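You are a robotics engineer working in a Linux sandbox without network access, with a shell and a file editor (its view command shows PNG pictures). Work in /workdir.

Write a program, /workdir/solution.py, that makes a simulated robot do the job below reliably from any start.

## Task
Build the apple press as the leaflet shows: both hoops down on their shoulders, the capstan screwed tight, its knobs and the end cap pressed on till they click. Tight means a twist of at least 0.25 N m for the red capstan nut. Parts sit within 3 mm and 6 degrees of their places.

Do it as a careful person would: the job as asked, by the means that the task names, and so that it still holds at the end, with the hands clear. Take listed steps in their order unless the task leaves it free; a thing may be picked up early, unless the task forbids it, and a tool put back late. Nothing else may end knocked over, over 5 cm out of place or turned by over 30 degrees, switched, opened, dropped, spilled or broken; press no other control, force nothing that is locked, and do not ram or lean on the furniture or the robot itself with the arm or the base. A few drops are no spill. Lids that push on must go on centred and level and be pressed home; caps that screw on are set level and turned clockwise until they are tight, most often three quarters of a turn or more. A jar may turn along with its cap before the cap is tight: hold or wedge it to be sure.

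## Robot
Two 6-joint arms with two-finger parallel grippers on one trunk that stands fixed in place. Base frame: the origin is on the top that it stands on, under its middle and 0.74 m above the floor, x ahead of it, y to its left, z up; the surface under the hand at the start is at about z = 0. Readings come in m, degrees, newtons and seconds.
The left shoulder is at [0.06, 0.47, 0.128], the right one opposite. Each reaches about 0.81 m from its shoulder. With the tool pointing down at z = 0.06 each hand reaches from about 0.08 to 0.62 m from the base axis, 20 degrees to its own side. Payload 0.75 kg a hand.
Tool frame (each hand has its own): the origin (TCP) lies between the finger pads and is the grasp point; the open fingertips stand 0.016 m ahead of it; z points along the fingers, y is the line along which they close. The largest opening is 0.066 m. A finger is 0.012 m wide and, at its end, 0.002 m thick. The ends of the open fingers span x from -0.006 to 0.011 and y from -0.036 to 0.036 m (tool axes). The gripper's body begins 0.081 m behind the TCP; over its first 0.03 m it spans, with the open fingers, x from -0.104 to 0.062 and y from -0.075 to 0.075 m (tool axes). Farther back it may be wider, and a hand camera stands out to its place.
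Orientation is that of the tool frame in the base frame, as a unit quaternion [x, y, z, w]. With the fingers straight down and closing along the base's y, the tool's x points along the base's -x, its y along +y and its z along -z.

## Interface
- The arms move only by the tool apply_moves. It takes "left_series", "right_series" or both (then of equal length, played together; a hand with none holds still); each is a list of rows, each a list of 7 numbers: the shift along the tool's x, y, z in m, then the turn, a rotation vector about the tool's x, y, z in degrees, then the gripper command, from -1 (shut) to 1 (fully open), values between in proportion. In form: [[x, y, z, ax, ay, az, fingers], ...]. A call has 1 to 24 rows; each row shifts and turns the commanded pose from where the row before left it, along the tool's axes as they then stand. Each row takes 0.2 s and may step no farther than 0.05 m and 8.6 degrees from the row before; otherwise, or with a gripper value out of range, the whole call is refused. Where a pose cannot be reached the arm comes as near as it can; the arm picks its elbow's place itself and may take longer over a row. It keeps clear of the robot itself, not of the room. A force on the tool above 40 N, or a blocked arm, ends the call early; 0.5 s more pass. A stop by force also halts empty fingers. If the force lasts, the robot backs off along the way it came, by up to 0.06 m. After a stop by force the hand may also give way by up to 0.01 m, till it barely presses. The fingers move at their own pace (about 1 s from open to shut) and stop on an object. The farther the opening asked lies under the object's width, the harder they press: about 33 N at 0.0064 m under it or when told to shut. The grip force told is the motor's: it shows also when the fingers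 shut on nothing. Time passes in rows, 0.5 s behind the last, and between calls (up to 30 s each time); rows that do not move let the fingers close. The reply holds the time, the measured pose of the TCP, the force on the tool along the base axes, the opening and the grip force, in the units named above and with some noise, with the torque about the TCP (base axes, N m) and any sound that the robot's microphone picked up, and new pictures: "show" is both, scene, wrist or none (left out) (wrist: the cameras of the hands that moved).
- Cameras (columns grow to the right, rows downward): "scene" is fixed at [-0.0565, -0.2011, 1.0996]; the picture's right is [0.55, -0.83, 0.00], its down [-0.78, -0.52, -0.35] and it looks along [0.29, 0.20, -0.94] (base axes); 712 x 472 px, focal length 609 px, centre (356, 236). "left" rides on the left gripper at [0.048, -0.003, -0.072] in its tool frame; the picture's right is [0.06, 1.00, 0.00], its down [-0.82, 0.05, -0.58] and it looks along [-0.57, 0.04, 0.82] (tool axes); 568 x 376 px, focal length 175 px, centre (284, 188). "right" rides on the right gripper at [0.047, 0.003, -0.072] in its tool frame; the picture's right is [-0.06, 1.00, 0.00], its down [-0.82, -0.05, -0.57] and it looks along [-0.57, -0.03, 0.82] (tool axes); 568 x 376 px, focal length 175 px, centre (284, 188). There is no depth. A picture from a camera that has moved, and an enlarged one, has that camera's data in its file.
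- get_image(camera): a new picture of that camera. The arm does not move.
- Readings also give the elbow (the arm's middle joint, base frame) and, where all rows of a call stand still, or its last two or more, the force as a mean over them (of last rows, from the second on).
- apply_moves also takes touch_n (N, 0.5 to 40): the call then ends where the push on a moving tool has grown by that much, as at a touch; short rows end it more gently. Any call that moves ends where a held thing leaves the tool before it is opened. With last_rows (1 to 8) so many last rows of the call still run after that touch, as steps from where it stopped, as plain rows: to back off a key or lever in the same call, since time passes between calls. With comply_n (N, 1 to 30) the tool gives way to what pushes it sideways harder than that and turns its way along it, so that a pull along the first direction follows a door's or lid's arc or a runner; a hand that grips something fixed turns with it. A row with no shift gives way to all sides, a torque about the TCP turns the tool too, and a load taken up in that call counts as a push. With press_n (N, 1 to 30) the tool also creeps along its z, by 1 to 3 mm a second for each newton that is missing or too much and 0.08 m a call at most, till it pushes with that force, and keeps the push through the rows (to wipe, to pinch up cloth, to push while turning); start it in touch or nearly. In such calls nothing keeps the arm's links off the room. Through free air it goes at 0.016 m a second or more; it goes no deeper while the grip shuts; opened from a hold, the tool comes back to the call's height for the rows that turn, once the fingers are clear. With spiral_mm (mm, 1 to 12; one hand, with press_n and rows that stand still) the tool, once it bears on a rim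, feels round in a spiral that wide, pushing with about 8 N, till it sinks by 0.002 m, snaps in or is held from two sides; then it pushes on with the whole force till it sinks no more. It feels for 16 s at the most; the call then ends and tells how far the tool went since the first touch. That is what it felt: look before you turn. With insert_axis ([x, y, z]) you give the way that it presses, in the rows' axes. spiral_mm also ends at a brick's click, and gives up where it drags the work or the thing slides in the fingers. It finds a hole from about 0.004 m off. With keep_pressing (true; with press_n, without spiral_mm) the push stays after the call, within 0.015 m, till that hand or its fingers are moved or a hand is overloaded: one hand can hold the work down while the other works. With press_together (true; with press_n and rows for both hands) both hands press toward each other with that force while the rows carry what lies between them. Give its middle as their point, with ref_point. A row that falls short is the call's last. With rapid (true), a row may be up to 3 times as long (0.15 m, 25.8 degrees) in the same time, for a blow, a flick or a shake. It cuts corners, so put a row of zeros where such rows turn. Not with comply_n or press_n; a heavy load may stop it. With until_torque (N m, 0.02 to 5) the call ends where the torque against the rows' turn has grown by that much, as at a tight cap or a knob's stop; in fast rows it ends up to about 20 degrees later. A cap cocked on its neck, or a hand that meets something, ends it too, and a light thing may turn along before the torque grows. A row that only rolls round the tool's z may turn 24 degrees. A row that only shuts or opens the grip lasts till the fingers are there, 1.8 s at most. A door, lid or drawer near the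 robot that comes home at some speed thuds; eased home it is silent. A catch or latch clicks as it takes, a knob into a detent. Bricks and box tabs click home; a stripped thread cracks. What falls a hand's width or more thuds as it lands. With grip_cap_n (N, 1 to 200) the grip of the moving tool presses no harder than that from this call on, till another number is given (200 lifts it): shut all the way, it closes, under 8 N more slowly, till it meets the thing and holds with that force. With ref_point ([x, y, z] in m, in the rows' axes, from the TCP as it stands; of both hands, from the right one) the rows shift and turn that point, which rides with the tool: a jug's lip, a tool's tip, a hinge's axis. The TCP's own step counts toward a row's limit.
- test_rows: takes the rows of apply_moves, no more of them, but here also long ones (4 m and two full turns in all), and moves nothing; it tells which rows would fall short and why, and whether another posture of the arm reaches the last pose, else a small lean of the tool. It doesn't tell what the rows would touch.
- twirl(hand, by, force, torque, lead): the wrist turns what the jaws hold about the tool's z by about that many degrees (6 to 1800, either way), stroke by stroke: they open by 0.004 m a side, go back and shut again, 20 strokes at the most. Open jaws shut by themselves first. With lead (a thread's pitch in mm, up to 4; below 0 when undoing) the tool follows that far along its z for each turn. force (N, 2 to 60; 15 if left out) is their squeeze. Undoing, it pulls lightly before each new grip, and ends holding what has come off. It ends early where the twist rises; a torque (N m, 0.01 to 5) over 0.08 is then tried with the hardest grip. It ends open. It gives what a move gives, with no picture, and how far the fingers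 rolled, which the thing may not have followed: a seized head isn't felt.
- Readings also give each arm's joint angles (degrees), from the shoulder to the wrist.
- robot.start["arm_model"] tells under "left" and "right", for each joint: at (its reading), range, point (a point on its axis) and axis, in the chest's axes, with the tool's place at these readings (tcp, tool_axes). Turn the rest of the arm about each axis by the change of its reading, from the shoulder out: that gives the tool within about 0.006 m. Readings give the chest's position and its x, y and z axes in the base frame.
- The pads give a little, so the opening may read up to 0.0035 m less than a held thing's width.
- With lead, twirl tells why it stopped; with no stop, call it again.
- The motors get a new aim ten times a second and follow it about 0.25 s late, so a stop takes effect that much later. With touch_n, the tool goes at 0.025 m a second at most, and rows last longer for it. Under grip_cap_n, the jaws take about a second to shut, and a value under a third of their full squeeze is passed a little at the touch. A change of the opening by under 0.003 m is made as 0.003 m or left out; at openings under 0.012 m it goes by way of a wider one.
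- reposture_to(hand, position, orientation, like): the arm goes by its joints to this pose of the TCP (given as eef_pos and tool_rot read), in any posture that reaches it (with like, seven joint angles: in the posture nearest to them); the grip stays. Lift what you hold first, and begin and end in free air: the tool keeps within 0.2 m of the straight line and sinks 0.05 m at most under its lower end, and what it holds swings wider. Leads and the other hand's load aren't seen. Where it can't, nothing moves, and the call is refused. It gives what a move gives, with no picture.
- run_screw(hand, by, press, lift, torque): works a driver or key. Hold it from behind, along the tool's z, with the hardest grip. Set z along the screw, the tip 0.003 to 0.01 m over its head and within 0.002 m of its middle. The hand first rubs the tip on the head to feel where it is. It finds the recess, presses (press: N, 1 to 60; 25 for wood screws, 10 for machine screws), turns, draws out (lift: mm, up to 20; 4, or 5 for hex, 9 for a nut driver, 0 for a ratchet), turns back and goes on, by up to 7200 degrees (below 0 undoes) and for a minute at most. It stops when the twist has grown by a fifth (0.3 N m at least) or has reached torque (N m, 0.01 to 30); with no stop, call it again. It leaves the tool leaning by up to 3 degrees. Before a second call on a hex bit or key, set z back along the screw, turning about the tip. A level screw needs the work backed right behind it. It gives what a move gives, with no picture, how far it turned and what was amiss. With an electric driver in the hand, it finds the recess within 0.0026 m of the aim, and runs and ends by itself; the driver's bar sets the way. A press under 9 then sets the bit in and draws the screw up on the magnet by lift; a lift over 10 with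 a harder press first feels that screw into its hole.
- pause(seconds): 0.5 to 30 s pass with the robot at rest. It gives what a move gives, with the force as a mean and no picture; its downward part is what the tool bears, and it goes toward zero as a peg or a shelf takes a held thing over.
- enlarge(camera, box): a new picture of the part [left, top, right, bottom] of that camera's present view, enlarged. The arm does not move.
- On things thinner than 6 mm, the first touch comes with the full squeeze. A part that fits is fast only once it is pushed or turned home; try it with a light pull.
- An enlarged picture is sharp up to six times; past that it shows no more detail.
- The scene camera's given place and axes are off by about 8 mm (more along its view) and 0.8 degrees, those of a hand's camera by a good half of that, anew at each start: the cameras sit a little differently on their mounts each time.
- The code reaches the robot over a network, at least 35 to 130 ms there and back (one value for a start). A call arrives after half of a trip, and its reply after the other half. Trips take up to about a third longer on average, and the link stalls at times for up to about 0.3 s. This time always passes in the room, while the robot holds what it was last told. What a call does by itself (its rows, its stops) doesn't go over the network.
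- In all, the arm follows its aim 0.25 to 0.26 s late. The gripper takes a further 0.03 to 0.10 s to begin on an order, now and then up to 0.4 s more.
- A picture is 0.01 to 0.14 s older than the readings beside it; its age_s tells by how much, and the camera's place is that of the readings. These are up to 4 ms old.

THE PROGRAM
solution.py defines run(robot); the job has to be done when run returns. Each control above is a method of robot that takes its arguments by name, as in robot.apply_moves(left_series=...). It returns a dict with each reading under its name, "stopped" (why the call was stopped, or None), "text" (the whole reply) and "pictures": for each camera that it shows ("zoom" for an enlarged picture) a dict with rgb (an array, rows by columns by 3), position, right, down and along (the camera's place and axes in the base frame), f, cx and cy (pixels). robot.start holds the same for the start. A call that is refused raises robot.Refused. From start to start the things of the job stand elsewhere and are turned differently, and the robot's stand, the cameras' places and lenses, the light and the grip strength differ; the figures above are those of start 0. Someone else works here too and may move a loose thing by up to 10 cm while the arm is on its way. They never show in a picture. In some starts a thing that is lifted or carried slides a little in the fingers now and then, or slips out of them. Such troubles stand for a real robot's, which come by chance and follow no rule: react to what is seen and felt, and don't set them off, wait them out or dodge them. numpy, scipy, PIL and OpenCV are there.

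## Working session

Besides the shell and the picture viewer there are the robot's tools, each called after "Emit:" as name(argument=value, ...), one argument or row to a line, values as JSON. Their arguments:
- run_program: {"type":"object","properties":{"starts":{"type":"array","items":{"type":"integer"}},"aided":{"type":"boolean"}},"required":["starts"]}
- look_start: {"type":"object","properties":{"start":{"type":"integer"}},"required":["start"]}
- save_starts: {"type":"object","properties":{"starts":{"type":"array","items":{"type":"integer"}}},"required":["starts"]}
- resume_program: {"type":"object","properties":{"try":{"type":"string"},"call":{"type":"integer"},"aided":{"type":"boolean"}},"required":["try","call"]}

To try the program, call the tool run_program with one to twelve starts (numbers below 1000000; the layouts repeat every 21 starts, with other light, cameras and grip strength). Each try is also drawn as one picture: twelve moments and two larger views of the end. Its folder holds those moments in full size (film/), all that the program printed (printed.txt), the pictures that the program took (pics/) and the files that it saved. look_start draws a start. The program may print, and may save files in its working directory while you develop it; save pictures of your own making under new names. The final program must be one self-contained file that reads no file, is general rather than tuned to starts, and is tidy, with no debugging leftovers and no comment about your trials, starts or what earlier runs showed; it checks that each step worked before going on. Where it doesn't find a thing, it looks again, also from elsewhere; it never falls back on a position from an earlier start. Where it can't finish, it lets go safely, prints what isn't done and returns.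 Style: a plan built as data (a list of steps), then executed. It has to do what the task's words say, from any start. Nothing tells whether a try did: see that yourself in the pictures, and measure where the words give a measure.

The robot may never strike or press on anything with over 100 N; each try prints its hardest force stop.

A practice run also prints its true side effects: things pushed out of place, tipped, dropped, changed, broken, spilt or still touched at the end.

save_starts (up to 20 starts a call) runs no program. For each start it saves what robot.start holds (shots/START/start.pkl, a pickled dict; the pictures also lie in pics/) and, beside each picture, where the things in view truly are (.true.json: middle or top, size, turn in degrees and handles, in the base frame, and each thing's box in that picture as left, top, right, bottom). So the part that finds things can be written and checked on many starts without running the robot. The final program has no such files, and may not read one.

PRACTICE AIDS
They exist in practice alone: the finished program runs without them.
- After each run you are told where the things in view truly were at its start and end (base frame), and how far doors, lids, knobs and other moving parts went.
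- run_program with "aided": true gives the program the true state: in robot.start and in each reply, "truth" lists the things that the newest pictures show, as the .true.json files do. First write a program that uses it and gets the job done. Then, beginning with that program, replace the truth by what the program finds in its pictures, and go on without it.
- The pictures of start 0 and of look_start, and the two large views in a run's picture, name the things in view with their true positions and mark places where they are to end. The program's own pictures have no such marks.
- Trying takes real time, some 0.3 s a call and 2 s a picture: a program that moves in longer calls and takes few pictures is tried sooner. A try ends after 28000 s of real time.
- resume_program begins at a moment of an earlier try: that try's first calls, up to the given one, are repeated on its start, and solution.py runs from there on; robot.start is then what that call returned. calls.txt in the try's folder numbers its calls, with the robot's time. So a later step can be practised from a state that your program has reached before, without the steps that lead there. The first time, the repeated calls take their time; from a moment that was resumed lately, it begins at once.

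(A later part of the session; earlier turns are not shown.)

```bash
cd /workdir && ls && wc -l src/*.py
```

```text
build.py
cal.py
cal_cap.py
cal_fing.py
cal_pan.py
cal_parts.py
data
dev.py
ed.py
kin_err.py
mont.py
o1.txt
o2.txt
off.py
old
pan_cal.pkl
pics
plot.py
prep.py
runs
shots
solution.py
src
st_ex.py
st_gauge.py
st_ins.py
st_off.py
st_sight.py
start0
t1.py
t2.py
t3.py
t4.py
t5.py
t6.py
t7.py
t8.py
t_find.py
t_rev.py
t_ways.py
x
    90 src/00_head.py
    77 src/10_mesh.py
   194 src/20_fit.py
   166 src/25_parts.py
   238 src/30_arm.py
   195 src/40_find.py
   107 src/50_space.py
   223 src/55_ways.py
   337 src/60_cell.py
   239 src/70_hands.py
    99 src/72_push.py
    90 src/75_screw.py
   123 src/80_plan.py
  2178 total
```

```bash
cd /workdir && cat src/00_head.py src/25_parts.py src/30_arm.py
```

```text
"""Builds the apple press of the leaflet with two arms.

Every part is found by fitting its model to the pictures. The hand's camera then steers each
grasp and each insertion, because the arms' own readings are some degrees off.
"""
import contextlib
import copy
import functools
import itertools
from collections.abc import Callable
from dataclasses import dataclass, field, replace

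import cv2
import numpy as np
from scipy.ndimage import minimum_filter1d
from scipy.optimize import least_squares
from scipy.spatial import cKDTree
from scipy.spatial.transform import Rotation

cv2.setNumThreads(1)

MM = 0.001
DEG = np.pi / 180
X, Y, Z = np.eye(3)


# ---------------------------------------------------------------- poses (4 x 4 matrices)

def unit(v):
    return v / np.maximum(np.linalg.norm(v, axis=-1, keepdims=True), 1e-12)


def frame(rotation=None, position=(0, 0, 0)):
    pose = np.eye(4)
    if rotation is not None:
        pose[:3, :3] = rotation
    pose[:3, 3] = position
    return pose


def shift(x=0.0, y=0.0, z=0.0):
    return frame(None, (x, y, z))


def turn(vector):
    return frame(cv2.Rodrigues(np.array(vector, float))[0])


def twist(six):
    """The pose that shifts by the first three numbers and turns by the last three."""
    return frame(turn(six[3:])[:3, :3], six[:3])


def rotvec(pose):
    return Rotation.from_matrix(pose[:3, :3]).as_rotvec()


def six_of(pose):
    return np.r_[pose[:3, 3], rotvec(pose)]


def inv(pose):
    back = pose[:3, :3].T
    return frame(back, -back @ pose[:3, 3])


def carry(pose, points):
    return np.asarray(points) @ pose[:3, :3].T + pose[:3, 3]


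def yaw_of(pose):
    return np.arctan2(pose[1, 0], pose[0, 0])


def wrap(angle, period=2 * np.pi):
    return (angle + period / 2) % period - period / 2


def flat(x, y, yaw=0.0, z=0.0):
    return shift(x, y, z) @ turn(yaw * Z)


def about(point, move):
    return shift(*point) @ move @ shift(*-np.asarray(point))


def turn_onto(a, b):
    """The smallest turn that takes direction a to direction b."""
    axis = np.cross(a, b)
    return turn(unit(axis) * np.arctan2(np.linalg.norm(axis), np.dot(a, b)))


# ---------------------------------------------------------------- the parts (sizes in mm)

FLOOR, SOLE, RIM, SPINDLE_TOP, BASKET = 24.3, 26.0, 42.8, 172.0, 46.0


def pan_mesh():
    solids = [lathe('red', [(88, 19), (91.7, 21.7), (91.7, 38.8), (87.6, 38.8), (87.6, FLOOR), (69.8, FLOOR), (69.8, RIM),
                            (66.2, RIM), (66.2, FLOOR), (5.5, FLOOR), (5.5, 69)], sides=40),
              lathe('steel', [(5.9, 69), (5.9, 164), (4.8, SPINDLE_TOP)], sides=16),
              lathe('red', [(6.7, 88), (6.7, 112)], pose=shift(z=27) @ turn(-90 * DEG * Y), sides=16)]
    for k in range(8):
        solids.append(box('red', (42.5, 45.3), (-17.3, 17.3), (FLOOR, RIM), turn(k * 45 * DEG * Z)))
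        solids.append(prism('red', [(43.6, 0), (64.4, -8.6), (64.4, 8.6)], FLOOR, 41.9, turn((k + 0.5) * 45 * DEG * Z)))
    return Mesh(*solids)


def stave_mesh():
    """Its origin is the foot of the flat face, and x points out of the basket."""
    def ring(radius, z, half=16.05, face=0.0):
        back = [(np.sqrt(radius ** 2 - y ** 2) - BASKET, y, z) for y in np.linspace(-half, half, 5)]
        return [(face, half, z), (face, -half, z), *back]

    steps = [(65.05, 0), (65.05, 31), (61.05, 31.1), (61.05, 72.8), (57.05, 73.8), (57.05, 91), (53.05, 97.1, 14.55, 1.45)]
    return Mesh(([ring(*step) for step in steps], False, 'oak'))


def capstan_mesh():
    arm = [(52.2 + 8.4 * np.cos(a), 8.4 * np.sin(a)) for a in np.linspace(-90, 90, 7) * DEG] + [(10, 8.4), (10, -8.4)]
    solids = [tube('red', 6.5, 15.5, 0, 20, 24)]
    for side in (np.eye(4), turn(np.pi * Z)):
        solids.append(prism('red', arm, 7.2, 15.9, side))
        solids.append(lathe('steel', [(3.95, 15.9), (3.95, 30.3), (2.5, 32)], pose=side @ shift(52.1), sides=12))
    return Mesh(*solids)


def finger_mesh(opening, whole=True):
    """Both fingers in the tool's frame: their wedges and, if whole, the loops that hide part of the view."""
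    solids = []
    for side in (1, -1):
        rings = []
        for back in (0, 70):
            low, high, z = -1.9 - 0.343 * back, 8.4 + 0.195 * back, 14.7 - back
            inner = opening / MM / 2 - 0.15 + 0.092 * back
            outer = inner + 0.5 + 0.356 * back
            rings.append([(low, side * inner, z), (high, side * inner, z), (high, side * outer, z), (low, side * outer, z)])
        solids.append((rings, False, 'black'))
        if whole:
            solids.append(box('black', (10, 33), side * (opening / MM / 2 + np.array([3, 30])), (-62, -41)))
    return Mesh(*solids)


def stand_mesh():
    """The robot's fixed parts: the pole in the middle and the feet of both arms."""
    solids = [lathe('steel', [(56, 0), (56, 25), (34, 35), (34, 80)], sides=12),
              lathe('steel', [(27, 0), (32, 680)], pose=shift(3, 0, 60) @ turn(-17.3 * DEG * Y), sides=8)]
    for side in (1, -1):
        solids.append(lathe('black', [(110, 0), (110, 15), (72, 20), (72, 170)], pose=shift(60, 470 * side), sides=16))
        solids.append(box('black', (-125, 0), (side * 410, side * 530), (0, 65)))
    return Mesh(*solids)


def rack_mesh(lit=False):
    """The rack that the staves came in, or only those faces of it that lie in the light."""
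    solids = [box('beech', (-12, 12), (-103, 103), (7, 8)) if lit else box('beech', (-58, 58), (-105, 105), (0, 8))]
    low = 19.9 if lit else 8
    for side in (1, -1):
        solids += [box('beech', side * np.array(xs), (-105, 105), (low, 21.7)) for xs in ((17.2, 24.8), (47.3, 54.9))]
        solids += [box('beech', (side * 24.8, side * 47.3), (y - 4.9, y + 4.9), (low, 20)) for y in range(-100, 101, 50)]
    return Mesh(*solids)


PAD = np.array([3.3, 0, 11]) * MM       # where the fingertips bear, in the tool's frame
LEANS = np.arange(-60, 61, 10) * DEG
ACROSS = np.r_[-130:-49:10, 50:131:10] * DEG        # leans for a part that lies on its side


@dataclass
class Grasp:
    pose: np.ndarray        # of the tool in the part's frame
    width: float
    penalty: float = 0.0


def grasps(point, width, spins=(0,), leans=LEANS, penalty=0.0, blind=0.0):
    """Grasps at a point (mm). At spin 0 the fingers close along y; the tool leans about that line.

    Upright grasps are best, and those are worst at which the fingers hide the part from the hand's camera.
    Those at which the part hides the spindle cost blind more.
    """
    return [Grasp(shift(*np.multiply(point, MM)) @ turn(spin * DEG * Z) @ turn((np.pi - lean) * Y) @ shift(*-PAD), width * MM,
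                  penalty + 0.7 * lean ** 2 + 1.2 * np.exp(-(lean / DEG / 20 + 1.5) ** 2) + blind * (lean < 15 * DEG))
            for spin in spins for lean in leans]


def resting(mesh, *turns):
    """The mesh's pose on a top after these turns, with its middle over the origin."""
    pose = np.eye(4)
    for vector in turns:
        pose = turn(np.multiply(vector, DEG)) @ pose
    middle = carry(pose, mesh.middle)
    return shift(-middle[0], -middle[1], -carry(pose, mesh.points)[:, 2].min()) @ pose


@dataclass(eq=False)
class Kind:
    name: str
    mesh: Mesh
    tint: str
    count: int = 1
    turns: int = 24         # how many turns about its axis leave it the same; 24 stands for round
    grasps: list = field(default_factory=list)
    tips: tuple = ()        # the turns by which it can lie on its side
    low_grasps: list = field(default_factory=list)      # more grasps for it then

    def __post_init__(self):
        self.rests = [np.eye(4)] + [resting(self.mesh, vector) for vector in self.tips]
        self.height = self.mesh.points[:, 2].max()
        self.skin = self.mesh.skin(2.5 * MM if self.mesh.radius < 0.2 else 8 * MM)
        self.twins = np.array([turn(2 * np.pi * k / self.turns * Z) for k in range(self.turns)])


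STAND = Kind('stand', stand_mesh(), 'black', turns=1)
PAN = Kind('pan', pan_mesh(), 'red', turns=1)
LEAFLET = Kind('leaflet', Mesh(box('paper', (0, 298), (-210, 210), (0, 1), turn(-59 * DEG * Y))), 'pale', turns=1)
RACK = Kind('rack', rack_mesh(), 'wood', turns=2)
DRAIN = Kind('drain plate', Mesh(lathe('steel', [(7.4, 0), (40.8, 0), (40.8, 3), (12.8, 3), (12.8, 18), (7.4, 18)], True)),
             'pale', grasps=grasps((0, 0, 12.5), 25.6, blind=0.8))
STAVE = Kind('stave', stave_mesh(), 'wood', 8, 1, tips=((90, 0, 0), (-90, 0, 0), (0, -90, 0), (0, 83.6, 0)),
             grasps=grasps((5.5, 0, 83), 11, (90, -90)) + grasps((4.5, 0, 83), 32.1, (0, 180), penalty=1.5),
             low_grasps=grasps((7.5, 0, 60), 15, (90, -90), ACROSS) + grasps((9, 0, 60), 32.1, (0, 180), ACROSS)
             + grasps((5, 0, 60), 32.1, (0, 180), ACROSS))
BLACK_HOOP = Kind('black hoop', Mesh(tube('black', 62, 65, 0, 18, 48)), 'black', grasps=grasps((0, 63.5, 13), 3, (0, 180)))
SILVER_HOOP = Kind('silver hoop', Mesh(tube('steel', 58, 60.7, 0, 13, 48)), 'pale', grasps=grasps((0, 59.3, 8.5), 2.7, (0, 180)))
PRESS_PLATE = Kind('press plate', Mesh(tube('ply', 7, 40.4, 0, 16), tube('red', 7, 17.8, 16, 28)), 'wood',
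                   grasps=grasps((0, 0, 24), 35.6, blind=0.8))
BLOCK = Kind('block', Mesh(tube('beech', 6.9, 24, 0, 28)), 'wood', 2, tips=((0, 90, 0),),
             grasps=grasps((0, 0, 20), 48), low_grasps=grasps((0, 0, 15), 48, leans=ACROSS))
WASHER = Kind('washer', Mesh(tube('brass', 7.2, 16.6, 0, 9)), 'brass', grasps=grasps((0, 0, 6.5), 33.2))
CAPSTAN = Kind('capstan', capstan_mesh(), 'red', turns=2, grasps=grasps((0, 0, 13), 31))
KNOB = Kind('knob', Mesh(lathe('walnut', [(4, 14), (4, 0), (10.3, 0), (10.3, 16.8), (11.76, 26.2), (8.8, 32.6), (3.6, 33.9)],
                               sides=24)), 'wood', 2, tips=((0, 86.8, 0),),
            grasps=grasps((0, 0, 12), 20.6), low_grasps=grasps((0, 0, 12), 20.6, leans=ACROSS))
CAP = Kind('end cap', Mesh(lathe('black', [(10.5, 0), (10.5, 12.6), (10.1, 13.8), (9, 14.8), (7.4, 15.5), (5.5, 15.8)])), 'black',
           tips=((0, 90, 0),), grasps=grasps((0, 0, 8.5), 21), low_grasps=grasps((0, 0, 7), 21, leans=ACROSS))
LOOSE = [PRESS_PLATE, CAPSTAN, BLACK_HOOP, SILVER_HOOP, DRAIN, BLOCK, WASHER, STAVE, KNOB, CAP]


@dataclass(eq=False)
class Thing:
    kind: Kind
    pose: np.ndarray
    rating: float = 1.0     # how well it matched the last picture that showed it

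    @property
    def middle(self):
        return carry(self.pose, self.kind.mesh.middle)

    @property
    def points(self):
        return carry(self.pose, self.kind.mesh.points)

    @property
    def upright(self):
        return self.pose[2, 2] > 0.9


# ---------------------------------------------------------------- arms

WIDEST = 0.066
UPPER_ARM, FOREARM, HAND = np.array([0.06, 0, 0.3]), 0.3, 0.2
LOWEST = np.radians([-168, -98, 19, -160, 12, -168])
HIGHEST = np.radians([168, 66, 170, 160, 121, 168])
STIFFNESS = np.array([90, 250, 260, 50, 100, 35])     # N m to a radian
USUAL, PARKED = np.radians([0, 15, 75, 0, 80, 0]), np.radians([-25, -22, 101, 0, 101, 0])


class Trouble(Exception):
    """A step didn't work out; it may be tried again."""


def misreading(joints, errors):
    """How far the joints truly stand from their readings."""
    return errors[:6] + errors[15:21] * np.sin(joints) + errors[21:] * np.cos(joints)


class Lag:
    """How far each joint stays behind its aim: by its weight, by friction, and by a rest that holds only nearby."""

    def __init__(self):
        self.sizes = np.radians([[0, 0.22, 0], [-0.92, 0.58, 0], [-0.35, 0.5, 0], [0.58, 0.19, 0], [-0.26, 0.19, 0], [0, 0.33, 0]])
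        self.doubts = np.array([np.diag(np.maximum(0.3 * row, 0.1 * DEG) ** 2) for row in np.abs(self.sizes)])

    @staticmethod
    def terms(joints, ways):
        weight, rubbing = np.ones(6), np.ones(6)
        weight[1] = (np.sin(joints[1] + 0.2) + np.sin(joints[1] + joints[2])) / 1.17
        weight[3] = np.sin(joints[3]) * np.sin(joints[4]) * np.sin(joints[1] + joints[2])
        rubbing[1] = 0.1 + 0.9 * abs(weight[1])
        return np.c_[weight, ways * rubbing, np.ones(6)]

    def at(self, joints, ways):
        return (self.terms(joints, ways) * self.sizes).sum(1)

    def forget(self, moved):
        kept = np.exp(-moved / (30 * DEG))
        self.sizes[:, 2] *= kept
        self.doubts *= np.outer([1, 1, kept], [1, 1, kept])
        self.doubts[:, 2, 2] += (1.03 - kept ** 2) * (0.15 * DEG) ** 2

    def learn(self, joints, ways, behind, chosen):
        errors = behind - self.at(joints, ways)
        noise = np.array([0.11, 0.11, 0.11, 0.11, 0.11, 0.15]) * DEG + np.array([0, 0.5, 1, 0, 0.5, 0]) * 0.03 * DEG / np.sin(joints[2] / 2 - 0.1) ** 1.5
        for k in np.flatnonzero(chosen & (np.abs(errors) < 1.2 * DEG)):
            terms = self.terms(joints, ways)[k]
            gain = self.doubts[k] @ terms / (terms @ self.doubts[k] @ terms + noise[k] ** 2)
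            self.sizes[k] += gain * errors[k]
            self.doubts[k] -= np.outer(gain, terms @ self.doubts[k])


class Arm:
    """One arm. Joints are those that it reads; poses are true ones, as far as errors is known."""

    def __init__(self, robot, side):
        self.robot, self.side = robot, side
        self.sign = 1 if side == 'right' else -1
        self.shoulder = np.array([0.06, -0.47 * self.sign, 0.128])
        self.errors = np.zeros(27)      # joint offsets, the camera's place on the hand, the base's shift, the joints' waves
        self.nudge = np.eye(4)          # what the last look found to be left of the error
        self.sighted = None             # the joints at that look
        self.load = None                # the thing that it holds, with its pose in the tool's frame
        self.lag, self.adrift = Lag(), True     # adrift: the motors' aim is only roughly known
        self.fingers = WIDEST
        self.clicks = 0                 # how many were heard while it moved
        self.read(robot.start)
        self.aim = self.joints
        first = Picture(robot.start['pictures'][side])
        self.lens, self.mount = first, inv(self.nominal(self.joints)) @ first.told

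    @property
    def parked(self):
        return np.abs(self.joints - PARKED).max() < 4 * DEG

    def links(self, joints):
        """The elbow, the wrist and the tool's pose for each row of joint angles."""
        q = np.atleast_2d(joints) * [self.sign, 1, 1, self.sign, 1, self.sign]
        fore = Rotation.from_euler('ZY', np.c_[q[:, 0], q[:, 1] + q[:, 2]])
        elbow = self.shoulder + Rotation.from_euler('ZY', q[:, :2]).apply(UPPER_ARM)
        wrist = elbow + fore.apply(FOREARM * Z)
        tool = np.tile(np.eye(4), (len(q), 1, 1))
        tool[:, :3, :3] = (fore * Rotation.from_euler('ZYZ', q[:, 3:])).as_matrix()
        tool[:, :3, 3] = wrist + HAND * tool[:, :3, 2]
        return elbow, wrist, tool

    def nominal(self, joints):
        tools = self.links(joints)[2]
        return tools if np.ndim(joints) > 1 else tools[0]

    def solve(self, poses):
        """The joint angles for nominal poses; NaN where the arm is too short."""
        reach = poses[..., :3, 3] - HAND * poses[..., :3, 2] - self.shoulder
        upper, bend = np.linalg.norm(UPPER_ARM), np.arctan2(UPPER_ARM[0], UPPER_ARM[2])
        cosine = ((reach ** 2).sum(-1) - upper ** 2 - FOREARM ** 2) / (2 * upper * FOREARM)
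        elbow = np.arccos(np.clip(cosine, -1, 1))
        swing = np.arctan2(reach[..., 1], reach[..., 0])
        lift = (np.arctan2(np.hypot(reach[..., 0], reach[..., 1]), reach[..., 2]) - bend
                - np.arctan2(FOREARM * np.sin(elbow), upper + FOREARM * np.cos(elbow)))
        fore = Rotation.from_euler('ZY', np.stack([swing, lift + elbow + bend], -1)).as_matrix()
        m = np.swapaxes(fore, -1, -2) @ poses[..., :3, :3]
        q = np.stack([swing, lift, elbow + bend, np.arctan2(m[..., 1, 2], m[..., 0, 2]),
                      np.arccos(np.clip(m[..., 2, 2], -1, 1)), np.arctan2(m[..., 2, 1], -m[..., 2, 0])], -1)
        return np.where(cosine[..., None] < 1, q * [self.sign, 1, 1, self.sign, 1, self.sign], np.nan)

    def tool(self, joints=None, errors=None):
        joints, errors = self.joints if joints is None else joints, self.errors if errors is None else errors
        return self.nudge @ shift(*errors[12:15]) @ self.nominal(joints + misreading(joints, errors))

    def camera(self, joints=None, errors=None):
        errors = self.errors if errors is None else errors
        return self.tool(joints, errors) @ twist(errors[6:12]) @ self.mount

    def joints_for(self, poses):
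        true = self.solve(inv(self.nudge @ shift(*self.errors[12:15])) @ poses)
        return true - misreading(true - misreading(true, self.errors), self.errors)

    @staticmethod
    def allows(joints, spare=0.0):
        """Whether the joints lie in their ranges with this much to spare."""
        return ((joints > LOWEST + spare) & (joints < HIGHEST - spare)).all(-1)

    def read(self, reply):
        """Takes in a reply. The joints read coarsely, so the finer reading of the tool's position refines them."""
        self.reply = reply
        self.clicks += any(sound in reply['text'].partition('heard')[2] for sound in ('snap', 'click'))
        joints = np.radians(np.delete(reply[self.side + '_joint angles'], 2))
        places = self.nominal(joints + 1e-5 * np.eye(7, 6))[:, :3, 3]
        slopes = (places[:6] - places[6]) / 1e-5
        off = reply[self.side + '_eef_pos'] - places[6]
        self.joints = joints + slopes @ np.linalg.solve(slopes.T @ slopes + 0.01 * np.eye(3), off)
        self.opening = reply[self.side + '_opening']
        self.force = np.array(reply.get(self.side + '_mean force', reply[self.side + '_ft_force']))
        self.torque = np.array(reply[self.side + '_ft_torque'])

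    def slopes(self, point):
        """How a point of the tool's frame shifts, and how the tool turns, with each joint."""
        poses = self.tool(self.joints + 1e-5 * np.eye(7, 6)) @ shift(*point)
        return np.array([np.r_[(pose - poses[6])[:3, 3], rotvec(pose @ inv(poses[6]))] for pose in poses[:6]]).T / 1e-5

    def rows(self, aims):
        """The rows that take the motors' aim through these joint angles."""
        poses, rows = self.nominal(np.vstack([self.aim, aims])), []
        for a, b in zip(poses, poses[1:]):
            step = six_of(inv(a) @ b)
            count = int(max(np.linalg.norm(step[:3]) / 0.049, np.linalg.norm(step[3:]) / (8.5 * DEG))) + 1
            for k in range(count):
                part = six_of(inv(twist(step * k / count)) @ twist(step * (k + 1) / count))
                rows.append([*np.round(np.r_[part[:3], part[3:] / DEG], 9).tolist(), 2 * self.fingers / WIDEST - 1])
        return rows

    def send(self, aims, **options):
        """Takes the motors' aim through these joint angles; returns why it stopped, if it did."""
        rows = self.rows(aims)
        for first in range(0, len(rows), 24):
            self.read(self.robot.apply_moves(**{self.side + '_series': rows[first:first + 24]}, **options))
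            stopped = self.reply['stopped']
            if stopped or 'out of reach' in self.reply['text']:
                self.aim, self.adrift = self.joints + self.lag.at(self.joints, 0), True
                if not stopped:
                    raise Trouble('a place is out of reach')
                if self.load and 'left the tool' in stopped:
                    lost, self.load = self.load, None
                    raise Trouble(f'the {lost.kind.name} slipped out of the fingers')
                return stopped
        self.aim = aims[-1]
        return None

    def anchor(self):
        """Gives the motors a known aim again: where the arm stands or, if it is stretched, a little nearer."""
        self.lag.forget(np.pi)
        pose = self.nominal(self.joints + self.lag.at(self.joints, 0))
        aims = self.solve(np.array([shift(*nearer * unit(self.shoulder - pose[:3, 3])) @ pose for nearer in np.arange(0, 6 * MM, MM)]))
        aim = np.clip(aims[np.argmax(aims[:, 2] > LOWEST[2])], LOWEST - 3 * DEG, HIGHEST + 3 * DEG)
        pose = self.nominal(aim)
        try:
            self.read(self.robot.reposture_to(hand=self.side, position=pose[:3, 3].tolist(), like=np.insert(aim / DEG, 2, 0).tolist(),
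                                              orientation=Rotation.from_matrix(pose[:3, :3]).as_quat().tolist()))
        except self.robot.Refused:
            return
        self.aim, self.adrift = aim, bool(self.reply['stopped'])

    def follow(self, path, free=True, **options):
        """Moves through these joint angles, aiming ahead of each joint by its lag.

        In free air the aim then goes back to where friction holds the joints still, and the lag is learnt.
        """
        if free:
            if self.adrift:
                self.anchor()
            self.lag.forget(np.abs(path[-1] - self.joints).max())
        start, ways, runs, aims = self.joints, np.zeros(6), np.zeros(6), []
        for before, joints in zip([start, *path], path):
            step = joints - before
            ways, runs = np.clip(ways + step / (0.04 * DEG), -1, 1), step + runs * (runs * step >= 0)
            aims.append(joints + self.lag.at(joints, ways))
        rest = [aims[-1], aims[-1], path[-1] + self.lag.at(path[-1], 0)] if free else []
        stopped = self.send(aims + rest, **options)
        if free and not stopped:
            direct = np.abs(runs - (path[-1] - start)) < 1e-6
            self.lag.learn(self.joints, ways, aims[-1] - self.joints, np.abs(runs) > np.where(direct, 0.08, 0.8) * DEG)
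            self.adrift = np.linalg.norm(self.miss(self.tool(path[-1]))) > 0.004
        return stopped

    def move(self, pose, step=0.012, **options):
        """Takes the tool along a straight line; returns why it stopped, if it did."""
        start = self.tool()
        way = six_of(inv(start) @ pose)
        count = int(max(np.linalg.norm(way[:3]) / step, np.linalg.norm(way[3:]) / (4 * DEG))) + 1
        path = self.joints_for(np.array([start @ twist(way * (k + 1) / count) for k in range(count)]))
        if not self.allows(path, -4 * DEG).all() or np.abs(np.diff([self.joints, *path], axis=0)).max() > 25 * DEG:
            raise Trouble('a place is out of reach')
        return self.follow(path, **options)

    def inch(self, point, offset):
        """Shifts a point of the tool's frame a little sideways by the two joints that do it best."""
        slopes = self.slopes(point)[:2]
        pair = max(([0, 3], [0, 4], [3, 4]), key=lambda pair: abs(np.linalg.det(slopes[:, pair])))
        step = np.zeros(6)
        step[pair] = np.linalg.solve(slopes[:, pair], offset[:2])
        self.follow([self.joints + step * (np.abs(step) * np.linalg.norm(slopes, axis=0) > 0.25 * MM)])

    def lean(self, point, force, torque=(0, 0, 0), rows=4):
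        """Aims the motors so that a point of the tool's frame pushes and twists that hard where it now stands."""
        offset = np.r_[force, torque] @ self.slopes(point) / STIFFNESS
        aim = self.joints + offset + self.lag.at(self.joints, np.clip(offset / (0.5 * DEG), -1, 1))
        return self.send([*np.linspace(self.aim, aim, rows + 1)[1:], aim, aim])

    def miss(self, pose, point=PAD):
        """How far a point of the tool's frame is from where this pose would have it."""
        return carry(pose, point) - carry(self.tool(), point)

    def grip(self, opening):
        self.fingers = float(np.clip(opening, 0, WIDEST))
        self.send([self.aim])
```

```bash
cd /workdir && cat src/50_space.py src/55_ways.py
```

```text
# ---------------------------------------------------------------- room to move

PARTS_TOP, LEAFLET_TOP = 0.115, 0.255       # no loose part is higher than the one, nothing at all than the other


@functools.lru_cache(maxsize=None)
def hand_spheres(opening):
    """Spheres (x, y, z, radius) in the tool's frame that enclose the fingers, the gripper and its cameras."""
    half, spheres = opening / MM / 2, []
    for side in (1, -1):
        for back in (1, 4, 8, 13, 19, 26, 34, 43, 53, 64, 76, 88):
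            radius = min(0.5 + 0.178 * back, 13)
            for x in np.linspace(-1.9 - 0.343 * back + radius, 8.4 + 0.195 * back - radius, 4 if back < 30 else 3):
                spheres.append((x, side * (half + 0.092 * back + radius), 14.7 - back, 1.12 * radius))
        spheres += [(22, side * (half + 16), -52, 16), (-86, side * 12, -108, 25)]
        spheres += [(x, side * y, -101, 22) for x in (-15, 15) for y in (12, 32, max(half + 22, 40))]
    spheres += [(48, 0, -85, 18), (35, 0, -105, 22), (-50, 0, -118, 26), (0, 0, -130, 36), (0, 0, -165, 38), (0, 0, -200, 42)]
    return np.array(spheres) * MM


def arm_spheres(arm, joints, opening, load=None):
    """The middles (for each row of joints) and the radii of spheres round the forearm, the hand and its load."""
    spheres = hand_spheres(round(opening, 3))
    if load:
        points = carry(load.pose, load.kind.skin[::max(1, len(load.kind.skin) // 160)])
        spheres = np.vstack([spheres, np.c_[points, np.full(len(points), MM)]])
    tools = arm.tool(np.atleast_2d(joints))
    elbows, wrists, _ = arm.links(joints)
    middles = spheres[:, :3] @ tools[:, :3, :3].transpose(0, 2, 1) + tools[:, None, :3, 3]
    forearm = wrists[:, None] + np.linspace(0.12, 1, 7)[:, None] * (elbows - wrists)[:, None]
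    return np.concatenate([middles, forearm], 1), np.r_[spheres[:, 3], np.full(7, 0.042)]


class Space:
    """What an arm has to keep clear of: the bench, these things and its own upper arm."""
    FAR = 0.04

    def __init__(self, things, more=(), floor=0.0):
        self.tree = cKDTree(np.vstack([*(carry(thing.pose, thing.kind.skin) for thing in things), *more]))
        self.floor = floor

    def room(self, arm, joints, opening, load=None):
        """For each row of joints, the least distance to an obstacle and the height of the lowest point."""
        middles, radii = arm_spheres(arm, joints, opening, load)
        distances = middles[..., 2] - self.floor + 0.005 * (radii < 0.003)
        for group in (radii < 0.012, radii >= 0.012):
            nearest = self.tree.query(middles[:, group], distance_upper_bound=self.FAR + radii[group].max())[0]
            distances[:, group] = np.minimum(distances[:, group], nearest)
        upper = arm.links(joints)[0] - arm.shoulder
        offsets = middles[:, :-7] - arm.shoulder
        along = np.clip((offsets * upper[:, None]).sum(2) / (upper ** 2).sum(1, keepdims=True), 0, 1)
        own = np.linalg.norm(offsets - along[..., None] * upper[:, None], axis=2) - 0.045
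        distances[:, :-7] = np.minimum(distances[:, :-7], own)
        return np.minimum((distances - radii).min(1), self.FAR), (middles[..., 2] - radii).min(1)

    def gaps(self, arm, joints, opening, load=None):
        """The least distance to an obstacle for each row of joints; under zero where they aren't allowed."""
        joints = np.atleast_2d(joints)
        allowed = arm.allows(joints)
        return np.where(allowed, self.room(arm, np.where(allowed[:, None], joints, USUAL), opening, load)[0], -1.0)

    def route(self, arm, goal, height):
        """Rows of joints that take the arm to the goal; it draws up and in to get round things and over this height."""
        hops = np.radians([[0, -lift, fold, 0, 0, 0] for lift, fold in ((0, 0), (5, 0), (10, 0), (16, 4), (24, 6), (36, 16), (48, 22))])
        if not arm.allows(goal, -3 * DEG):
            raise Trouble('a place is out of reach')
        best = None
        for first, last in sorted(itertools.product(range(len(hops)), repeat=2), key=sum):
            path = dense([arm.joints, *np.clip([arm.joints + hops[first], goal + hops[last]], LOWEST, HIGHEST), goal])
            gaps, heights = self.room(arm, path, max(arm.opening, arm.fingers), arm.load)
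            places = arm.nominal(path)[:, :3, 3]
            gone = np.r_[0, np.cumsum(np.linalg.norm(np.diff(places, axis=0), axis=1))]

            def surplus(values, level, slope):
                return (values - np.minimum(level, np.minimum(values[0] + slope * gone, values[-1] + slope * (gone[-1] - gone)))).min()

            spare = min(surplus(gaps, 0.024, 0.2) + 0.002, 0.2 * (surplus(heights, height, 0.6) + 0.008))
            if surplus(gaps, 0.009, 0.05) > -0.002 and (best is None or spare > best[0]):
                best = spare, path, gaps
                if spare >= 0:
                    break
        if best is None:
            raise Trouble('there is no free way')
        return paced(arm, *best[1:])


def dense(corners):
    """Joint angles along straight lines between the corners, about a centimetre of the hand's way apart."""
    path = [corners[0]]
    for a, b in zip(corners, corners[1:]):
        path += list(np.linspace(a, b, int(np.ceil(np.abs(b - a) @ [45, 45, 45, 20, 20, 11])) + 1)[1:])
    return np.array(path + path[-1:] * (len(path) < 2))


def paced(arm, path, gaps):
    """Rows along a path: short where little room is left, and shorter still at the start and the end."""
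    poses = arm.nominal(path)
    shifts = np.linalg.norm(np.diff(poses[:, :3, 3], axis=0), axis=1)
    turns = Rotation.from_matrix(poses[:-1, :3, :3].transpose(0, 2, 1) @ poses[1:, :3, :3]).magnitude()
    pace = np.clip(0.3 + minimum_filter1d(gaps, 5)[1:] / 0.03, 0.3, 1)
    rows = np.maximum(np.maximum(shifts / 0.036, turns / (7.5 * DEG)) / pace, np.abs(np.diff(path, axis=0)).max(1) / (12 * DEG))
    total = np.r_[0, np.cumsum(rows + 1e-9)]
    steps = np.minimum(1, 0.35 * (1 + np.minimum(np.arange(int(total[-1]) + 3), np.arange(int(total[-1]) + 3)[::-1])))
    marks = np.cumsum(steps) * total[-1] / steps.sum()
    return np.stack([np.interp(marks, total, column) for column in path.T], 1)


# ---------------------------------------------------------------- choosing arms and grasps

HOVER, LIFT = 0.045, 0.035      # how far back the hand looks before a grasp, and how far it lifts after it
APPROACH, RELEASE = 0.014, 0.009        # how much wider than the part the fingers stand
RELAY = 6.0     # what it costs to put a part down on its way and take it anew


@dataclass
class Seat:
    """Where a part is to go: any of the poses, given in the frame of the base."""
    base: Thing
    poses: np.ndarray
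    mouth: float            # how high above its place the part begins to go in
    drop: float = 0.0       # how far it may slide home by itself
    clear: float = 0.01     # how far above the mouth it is lined up
    doors: tuple = ((0, 0, 0),)     # where, from there, it may come from
    yielding: tuple = ()    # things that give way to a finger

    @property
    def entry(self):
        return self.mouth + self.clear


@dataclass
class Choice:
    """A way to take a part or to put it down, and what speaks against it."""
    cost: float = np.inf
    pose: np.ndarray = None
    drop: float = 0.0
    door: tuple = None
    thing: Thing = None
    hold: tuple = None
    seat: Seat = None

    def __lt__(self, other):
        return self.cost < other.cost


def strain(arm, poses):
    """How awkward the arm stands at each pose; infinite where it has no reach to spare."""
    joints = arm.joints_for(poses.reshape(-1, 4, 4))
    _, lift, elbow, roll, wrist, spin = joints.T / DEG
    cost = ((np.maximum(50 - elbow, 0) / 16) ** 2 + (np.maximum(40 - wrist, 0) / 20) ** 2 + (np.maximum(wrist - 105, 0) / 12) ** 2
            + (roll / 110) ** 2 + (spin / 170) ** 4 + (np.maximum(lift - 50, 0) / 12) ** 2)
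    return np.where(arm.allows(joints, 3 * DEG) & (elbow > 28), cost, np.inf).reshape(poses.shape[:-2])


def handy(tools):
    """Whether the fingers point downward and close along a level line."""
    return (np.abs(tools[..., 2, 1]) < 0.2) & (tools[..., 2, 2] < -0.3)


def cramp(gap, least=0.003):
    """What it costs to have only this much room."""
    return np.inf if gap < least else 2 * max(0, 1 - (gap - least) / 0.008) ** 2


def cheapest(costs, finish, bound=np.inf):
    """The best of the choices that finish gives; it only adds to their costs, so the dear ones needn't be tried."""
    best = Choice()
    for index in np.argsort(costs):
        if costs[index] >= min(best.cost, bound):
            break
        best = min(best, finish(index))
    return best


def backed(pose, distances):
    return np.array([pose @ shift(z=-distance) for distance in distances])


def raised(pose, heights):
    return np.array([shift(z=height) @ pose for height in heights])


class Ways:
    """Finds how a part can be taken from among the things, and how it can be put down among them."""

    def __init__(self, things, brush=0.0):
        self.things, self.spaces = things, {}
        self.brush = brush      # how much closer than usual the fingers may come to what lies round a part

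    def space(self, near, *but):
        key = (*np.round(near[:2], 1), *but)
        if key not in self.spaces:
            self.spaces[key] = Space([thing for thing in self.things if thing not in but and (
                thing.kind is STAND or np.linalg.norm(thing.middle - near) < 0.35 + thing.kind.mesh.radius)])
        return self.spaces[key]

    def take(self, arm, thing, grasp, bound=np.inf):
        """The choice holds the thing's pose that the grasp belongs to."""
        poses = thing.pose @ thing.kind.twins
        tools = poses @ grasp.pose
        if not handy(tools).any():
            return Choice()
        costs = np.maximum(strain(arm, tools), strain(arm, shift(z=LIFT) @ tools)) + np.where(handy(tools), 0, np.inf)
        opening = min(grasp.width + APPROACH, WIDEST)

        def finish(index):
            joints = arm.joints_for(backed(tools[index], np.linspace(0, HOVER, 4)))
            gaps = self.space(thing.middle, thing).gaps(arm, joints, opening)
            if thing not in self.spaces:
                self.spaces[thing] = Space([thing], floor=-1)
            own = self.spaces[thing].gaps(arm, joints[:2], opening).min()
            return Choice(costs[index] + cramp(gaps.min() + self.brush) + cramp(gaps[-1], 0.009) + cramp(own + 0.008, 0.01), poses[index])

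        return cheapest(costs, finish, bound)

    def put(self, arm, seat, kind, grasp, bound=np.inf, but=None):
        """The choice holds the part's pose in the frame of the seat's base."""
        tools = seat.base.pose @ seat.poses @ grasp.pose
        costs = np.maximum(strain(arm, shift(z=seat.drop) @ tools), strain(arm, shift(z=seat.entry) @ tools))
        opening, load = min(grasp.width + RELEASE, WIDEST), Thing(kind, inv(grasp.pose))
        heights = np.unique(np.r_[np.arange(0, seat.entry, 0.008), seat.drop, seat.entry])

        def finish(index):
            space = self.space(tools[index][:3, 3], but, *seat.yielding)
            gaps = space.gaps(arm, arm.joints_for(raised(tools[index], heights)), opening)
            gaps, best = np.minimum.accumulate(gaps[::-1])[::-1], Choice()
            for height, gap in zip(heights[heights <= seat.drop], gaps):
                cost = costs[index] + cramp(gap) + height / 0.04
                if cost < best.cost:
                    away = backed(shift(z=height) @ tools[index], (0.01, 0.025, HOVER))
                    best = min(best, Choice(cost + cramp(space.gaps(arm, arm.joints_for(away), opening).min()), seat.poses[index], height))
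            entry = shift(z=seat.entry) @ tools[index]
            for door in seat.doors if best.pose is not None else ():
                offset = (seat.base.pose @ best.pose)[:3, :3] @ door
                joints = arm.joints_for(np.array([shift(*offset * share) @ entry for share in (1, 0.5)]))
                if (space.gaps(arm, joints, grasp.width, load) > [0.008, 0.002]).all():
                    return replace(best, door=door)
            return Choice()

        return cheapest(costs, finish, bound)


def bench_stops(things, kind):
    """Poses of a part on free spots of the bench, and what each costs for want of room or of a firm stand."""
    spots = np.array([(x, y) for x in np.arange(0.06, 0.5, 0.015) for y in np.arange(-0.36, 0.37, 0.015)])
    points = np.vstack([carry(thing.pose, thing.kind.skin) for thing in things])
    room = cKDTree(points[points[:, 2] < PARTS_TOP, :2]).query(spots)[0]
    stops, costs, taken = [], [], np.zeros(len(spots), bool)
    for index in np.argsort(0.1 * np.abs(spots[:, 1]) - np.minimum(room, 0.1)):
        for rest in () if taken[index] else kind.rests:
            upright = rest[2, 2] > 0.9
            spare = room[index] - np.linalg.norm(carry(rest, kind.mesh.points)[:, :2], axis=1).max()
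            for yaw in np.arange(0, 360 / kind.turns if upright else 360, 30) * DEG if spare > 0.015 else ():
                stops.append(flat(*spots[index], yaw) @ rest)
                costs.append(max(0, 2 - spare / 0.025) + 1.5 * (not upright))
        if not taken[index]:
            taken |= np.linalg.norm(spots - spots[index], axis=1) < 0.08
    return np.array(stops), np.array(costs)


def bench_strains(arm, kind, grasp, stops):
    """What it costs to have a part at each stop with this grasp, as far as the arm and the bench decide that."""
    tools = stops[:, None] @ kind.twins @ grasp.pose
    spheres = hand_spheres(round(min(grasp.width + APPROACH, WIDEST), 3))
    fits = handy(tools)
    fits[fits] = (tools[fits][:, 2, :3] @ spheres[:, :3].T + tools[fits][:, 2, 3:] - spheres[:, 3]).min(1) > 0.001
    strains = np.full(fits.shape, np.inf)
    if fits.any():
        strains[fits] = np.maximum(strain(arm, tools[fits]), strain(arm, shift(z=LIFT) @ tools[fits]))
    return strains.min(1)


class Journey:
    """How one of some like parts gets to a seat: in one go, or by stops on the bench at which a hand takes it anew."""

    def __init__(self, ways, arms, parts, seat):
        self.ways, self.parts, self.kind = ways, parts, parts[0].kind
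        self.holds = list(itertools.product(arms, self.kind.grasps + self.kind.low_grasps * any(not part.upright for part in parts)))
        self.penalties = np.array([grasp.penalty for _, grasp in self.holds])
        but = parts[0] if len(parts) == 1 else None
        self.direct = self.penalties + [self.ways.put(arm, seat, self.kind, grasp, but=but).cost for arm, grasp in self.holds]

    def pick(self, parts, onward):
        """The cheapest way to take one of the parts, given what the rest of the way costs with each hold."""
        def finish(index):
            best = Choice()
            for part in parts:
                best = min(best, replace(self.ways.take(self.holds[index][0], part, self.holds[index][1], best.cost), thing=part))
            return replace(best, cost=best.cost + onward[index], hold=self.holds[index])

        return cheapest(onward, finish)

    def first_pick(self):
        best = self.pick(self.parts, self.direct)
        return best if best.cost < RELAY + self.direct.min() + 2 else min(best, self.pick(self.parts, self.onward))

    def stops(self):
        return bench_stops(self.ways.things, self.kind)

    def at_stops(self, arm, grasp):
        return bench_strains(arm, self.kind, grasp, self.stops[0]) + self.stops[1]

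    def table(self):
        return np.stack([self.at_stops(*hold) for hold in self.holds], 1)

    def onward(self):
        """What the way to the seat costs with each hold, by up to two stops."""
        costs = self.direct
        for _ in range(2):
            from_stops = (self.table + costs).min(1, keepdims=True)
            costs = np.minimum(costs, (self.table + from_stops).min(0) + RELAY + self.penalties)
        return costs

    def stop(self, arm, grasp, bench):
        """The best seat on the bench for the part as the hand now holds it."""
        def finish(index):
            seat = Seat(bench, self.stops[0][index] @ self.kind.twins, 0, clear=0.02)
            cost = self.ways.put(arm, seat, self.kind, grasp).cost + 2 * self.stops[1][index]
            if cost < np.inf:
                cost += self.pick([Thing(self.kind, self.stops[0][index])], self.onward).cost
            return Choice(cost, seat=seat)

        costs = self.at_stops(arm, grasp) + (self.table + self.onward).min(1)
        costs[np.argsort(costs)[60:]] = np.inf
        return cheapest(costs, finish)
```

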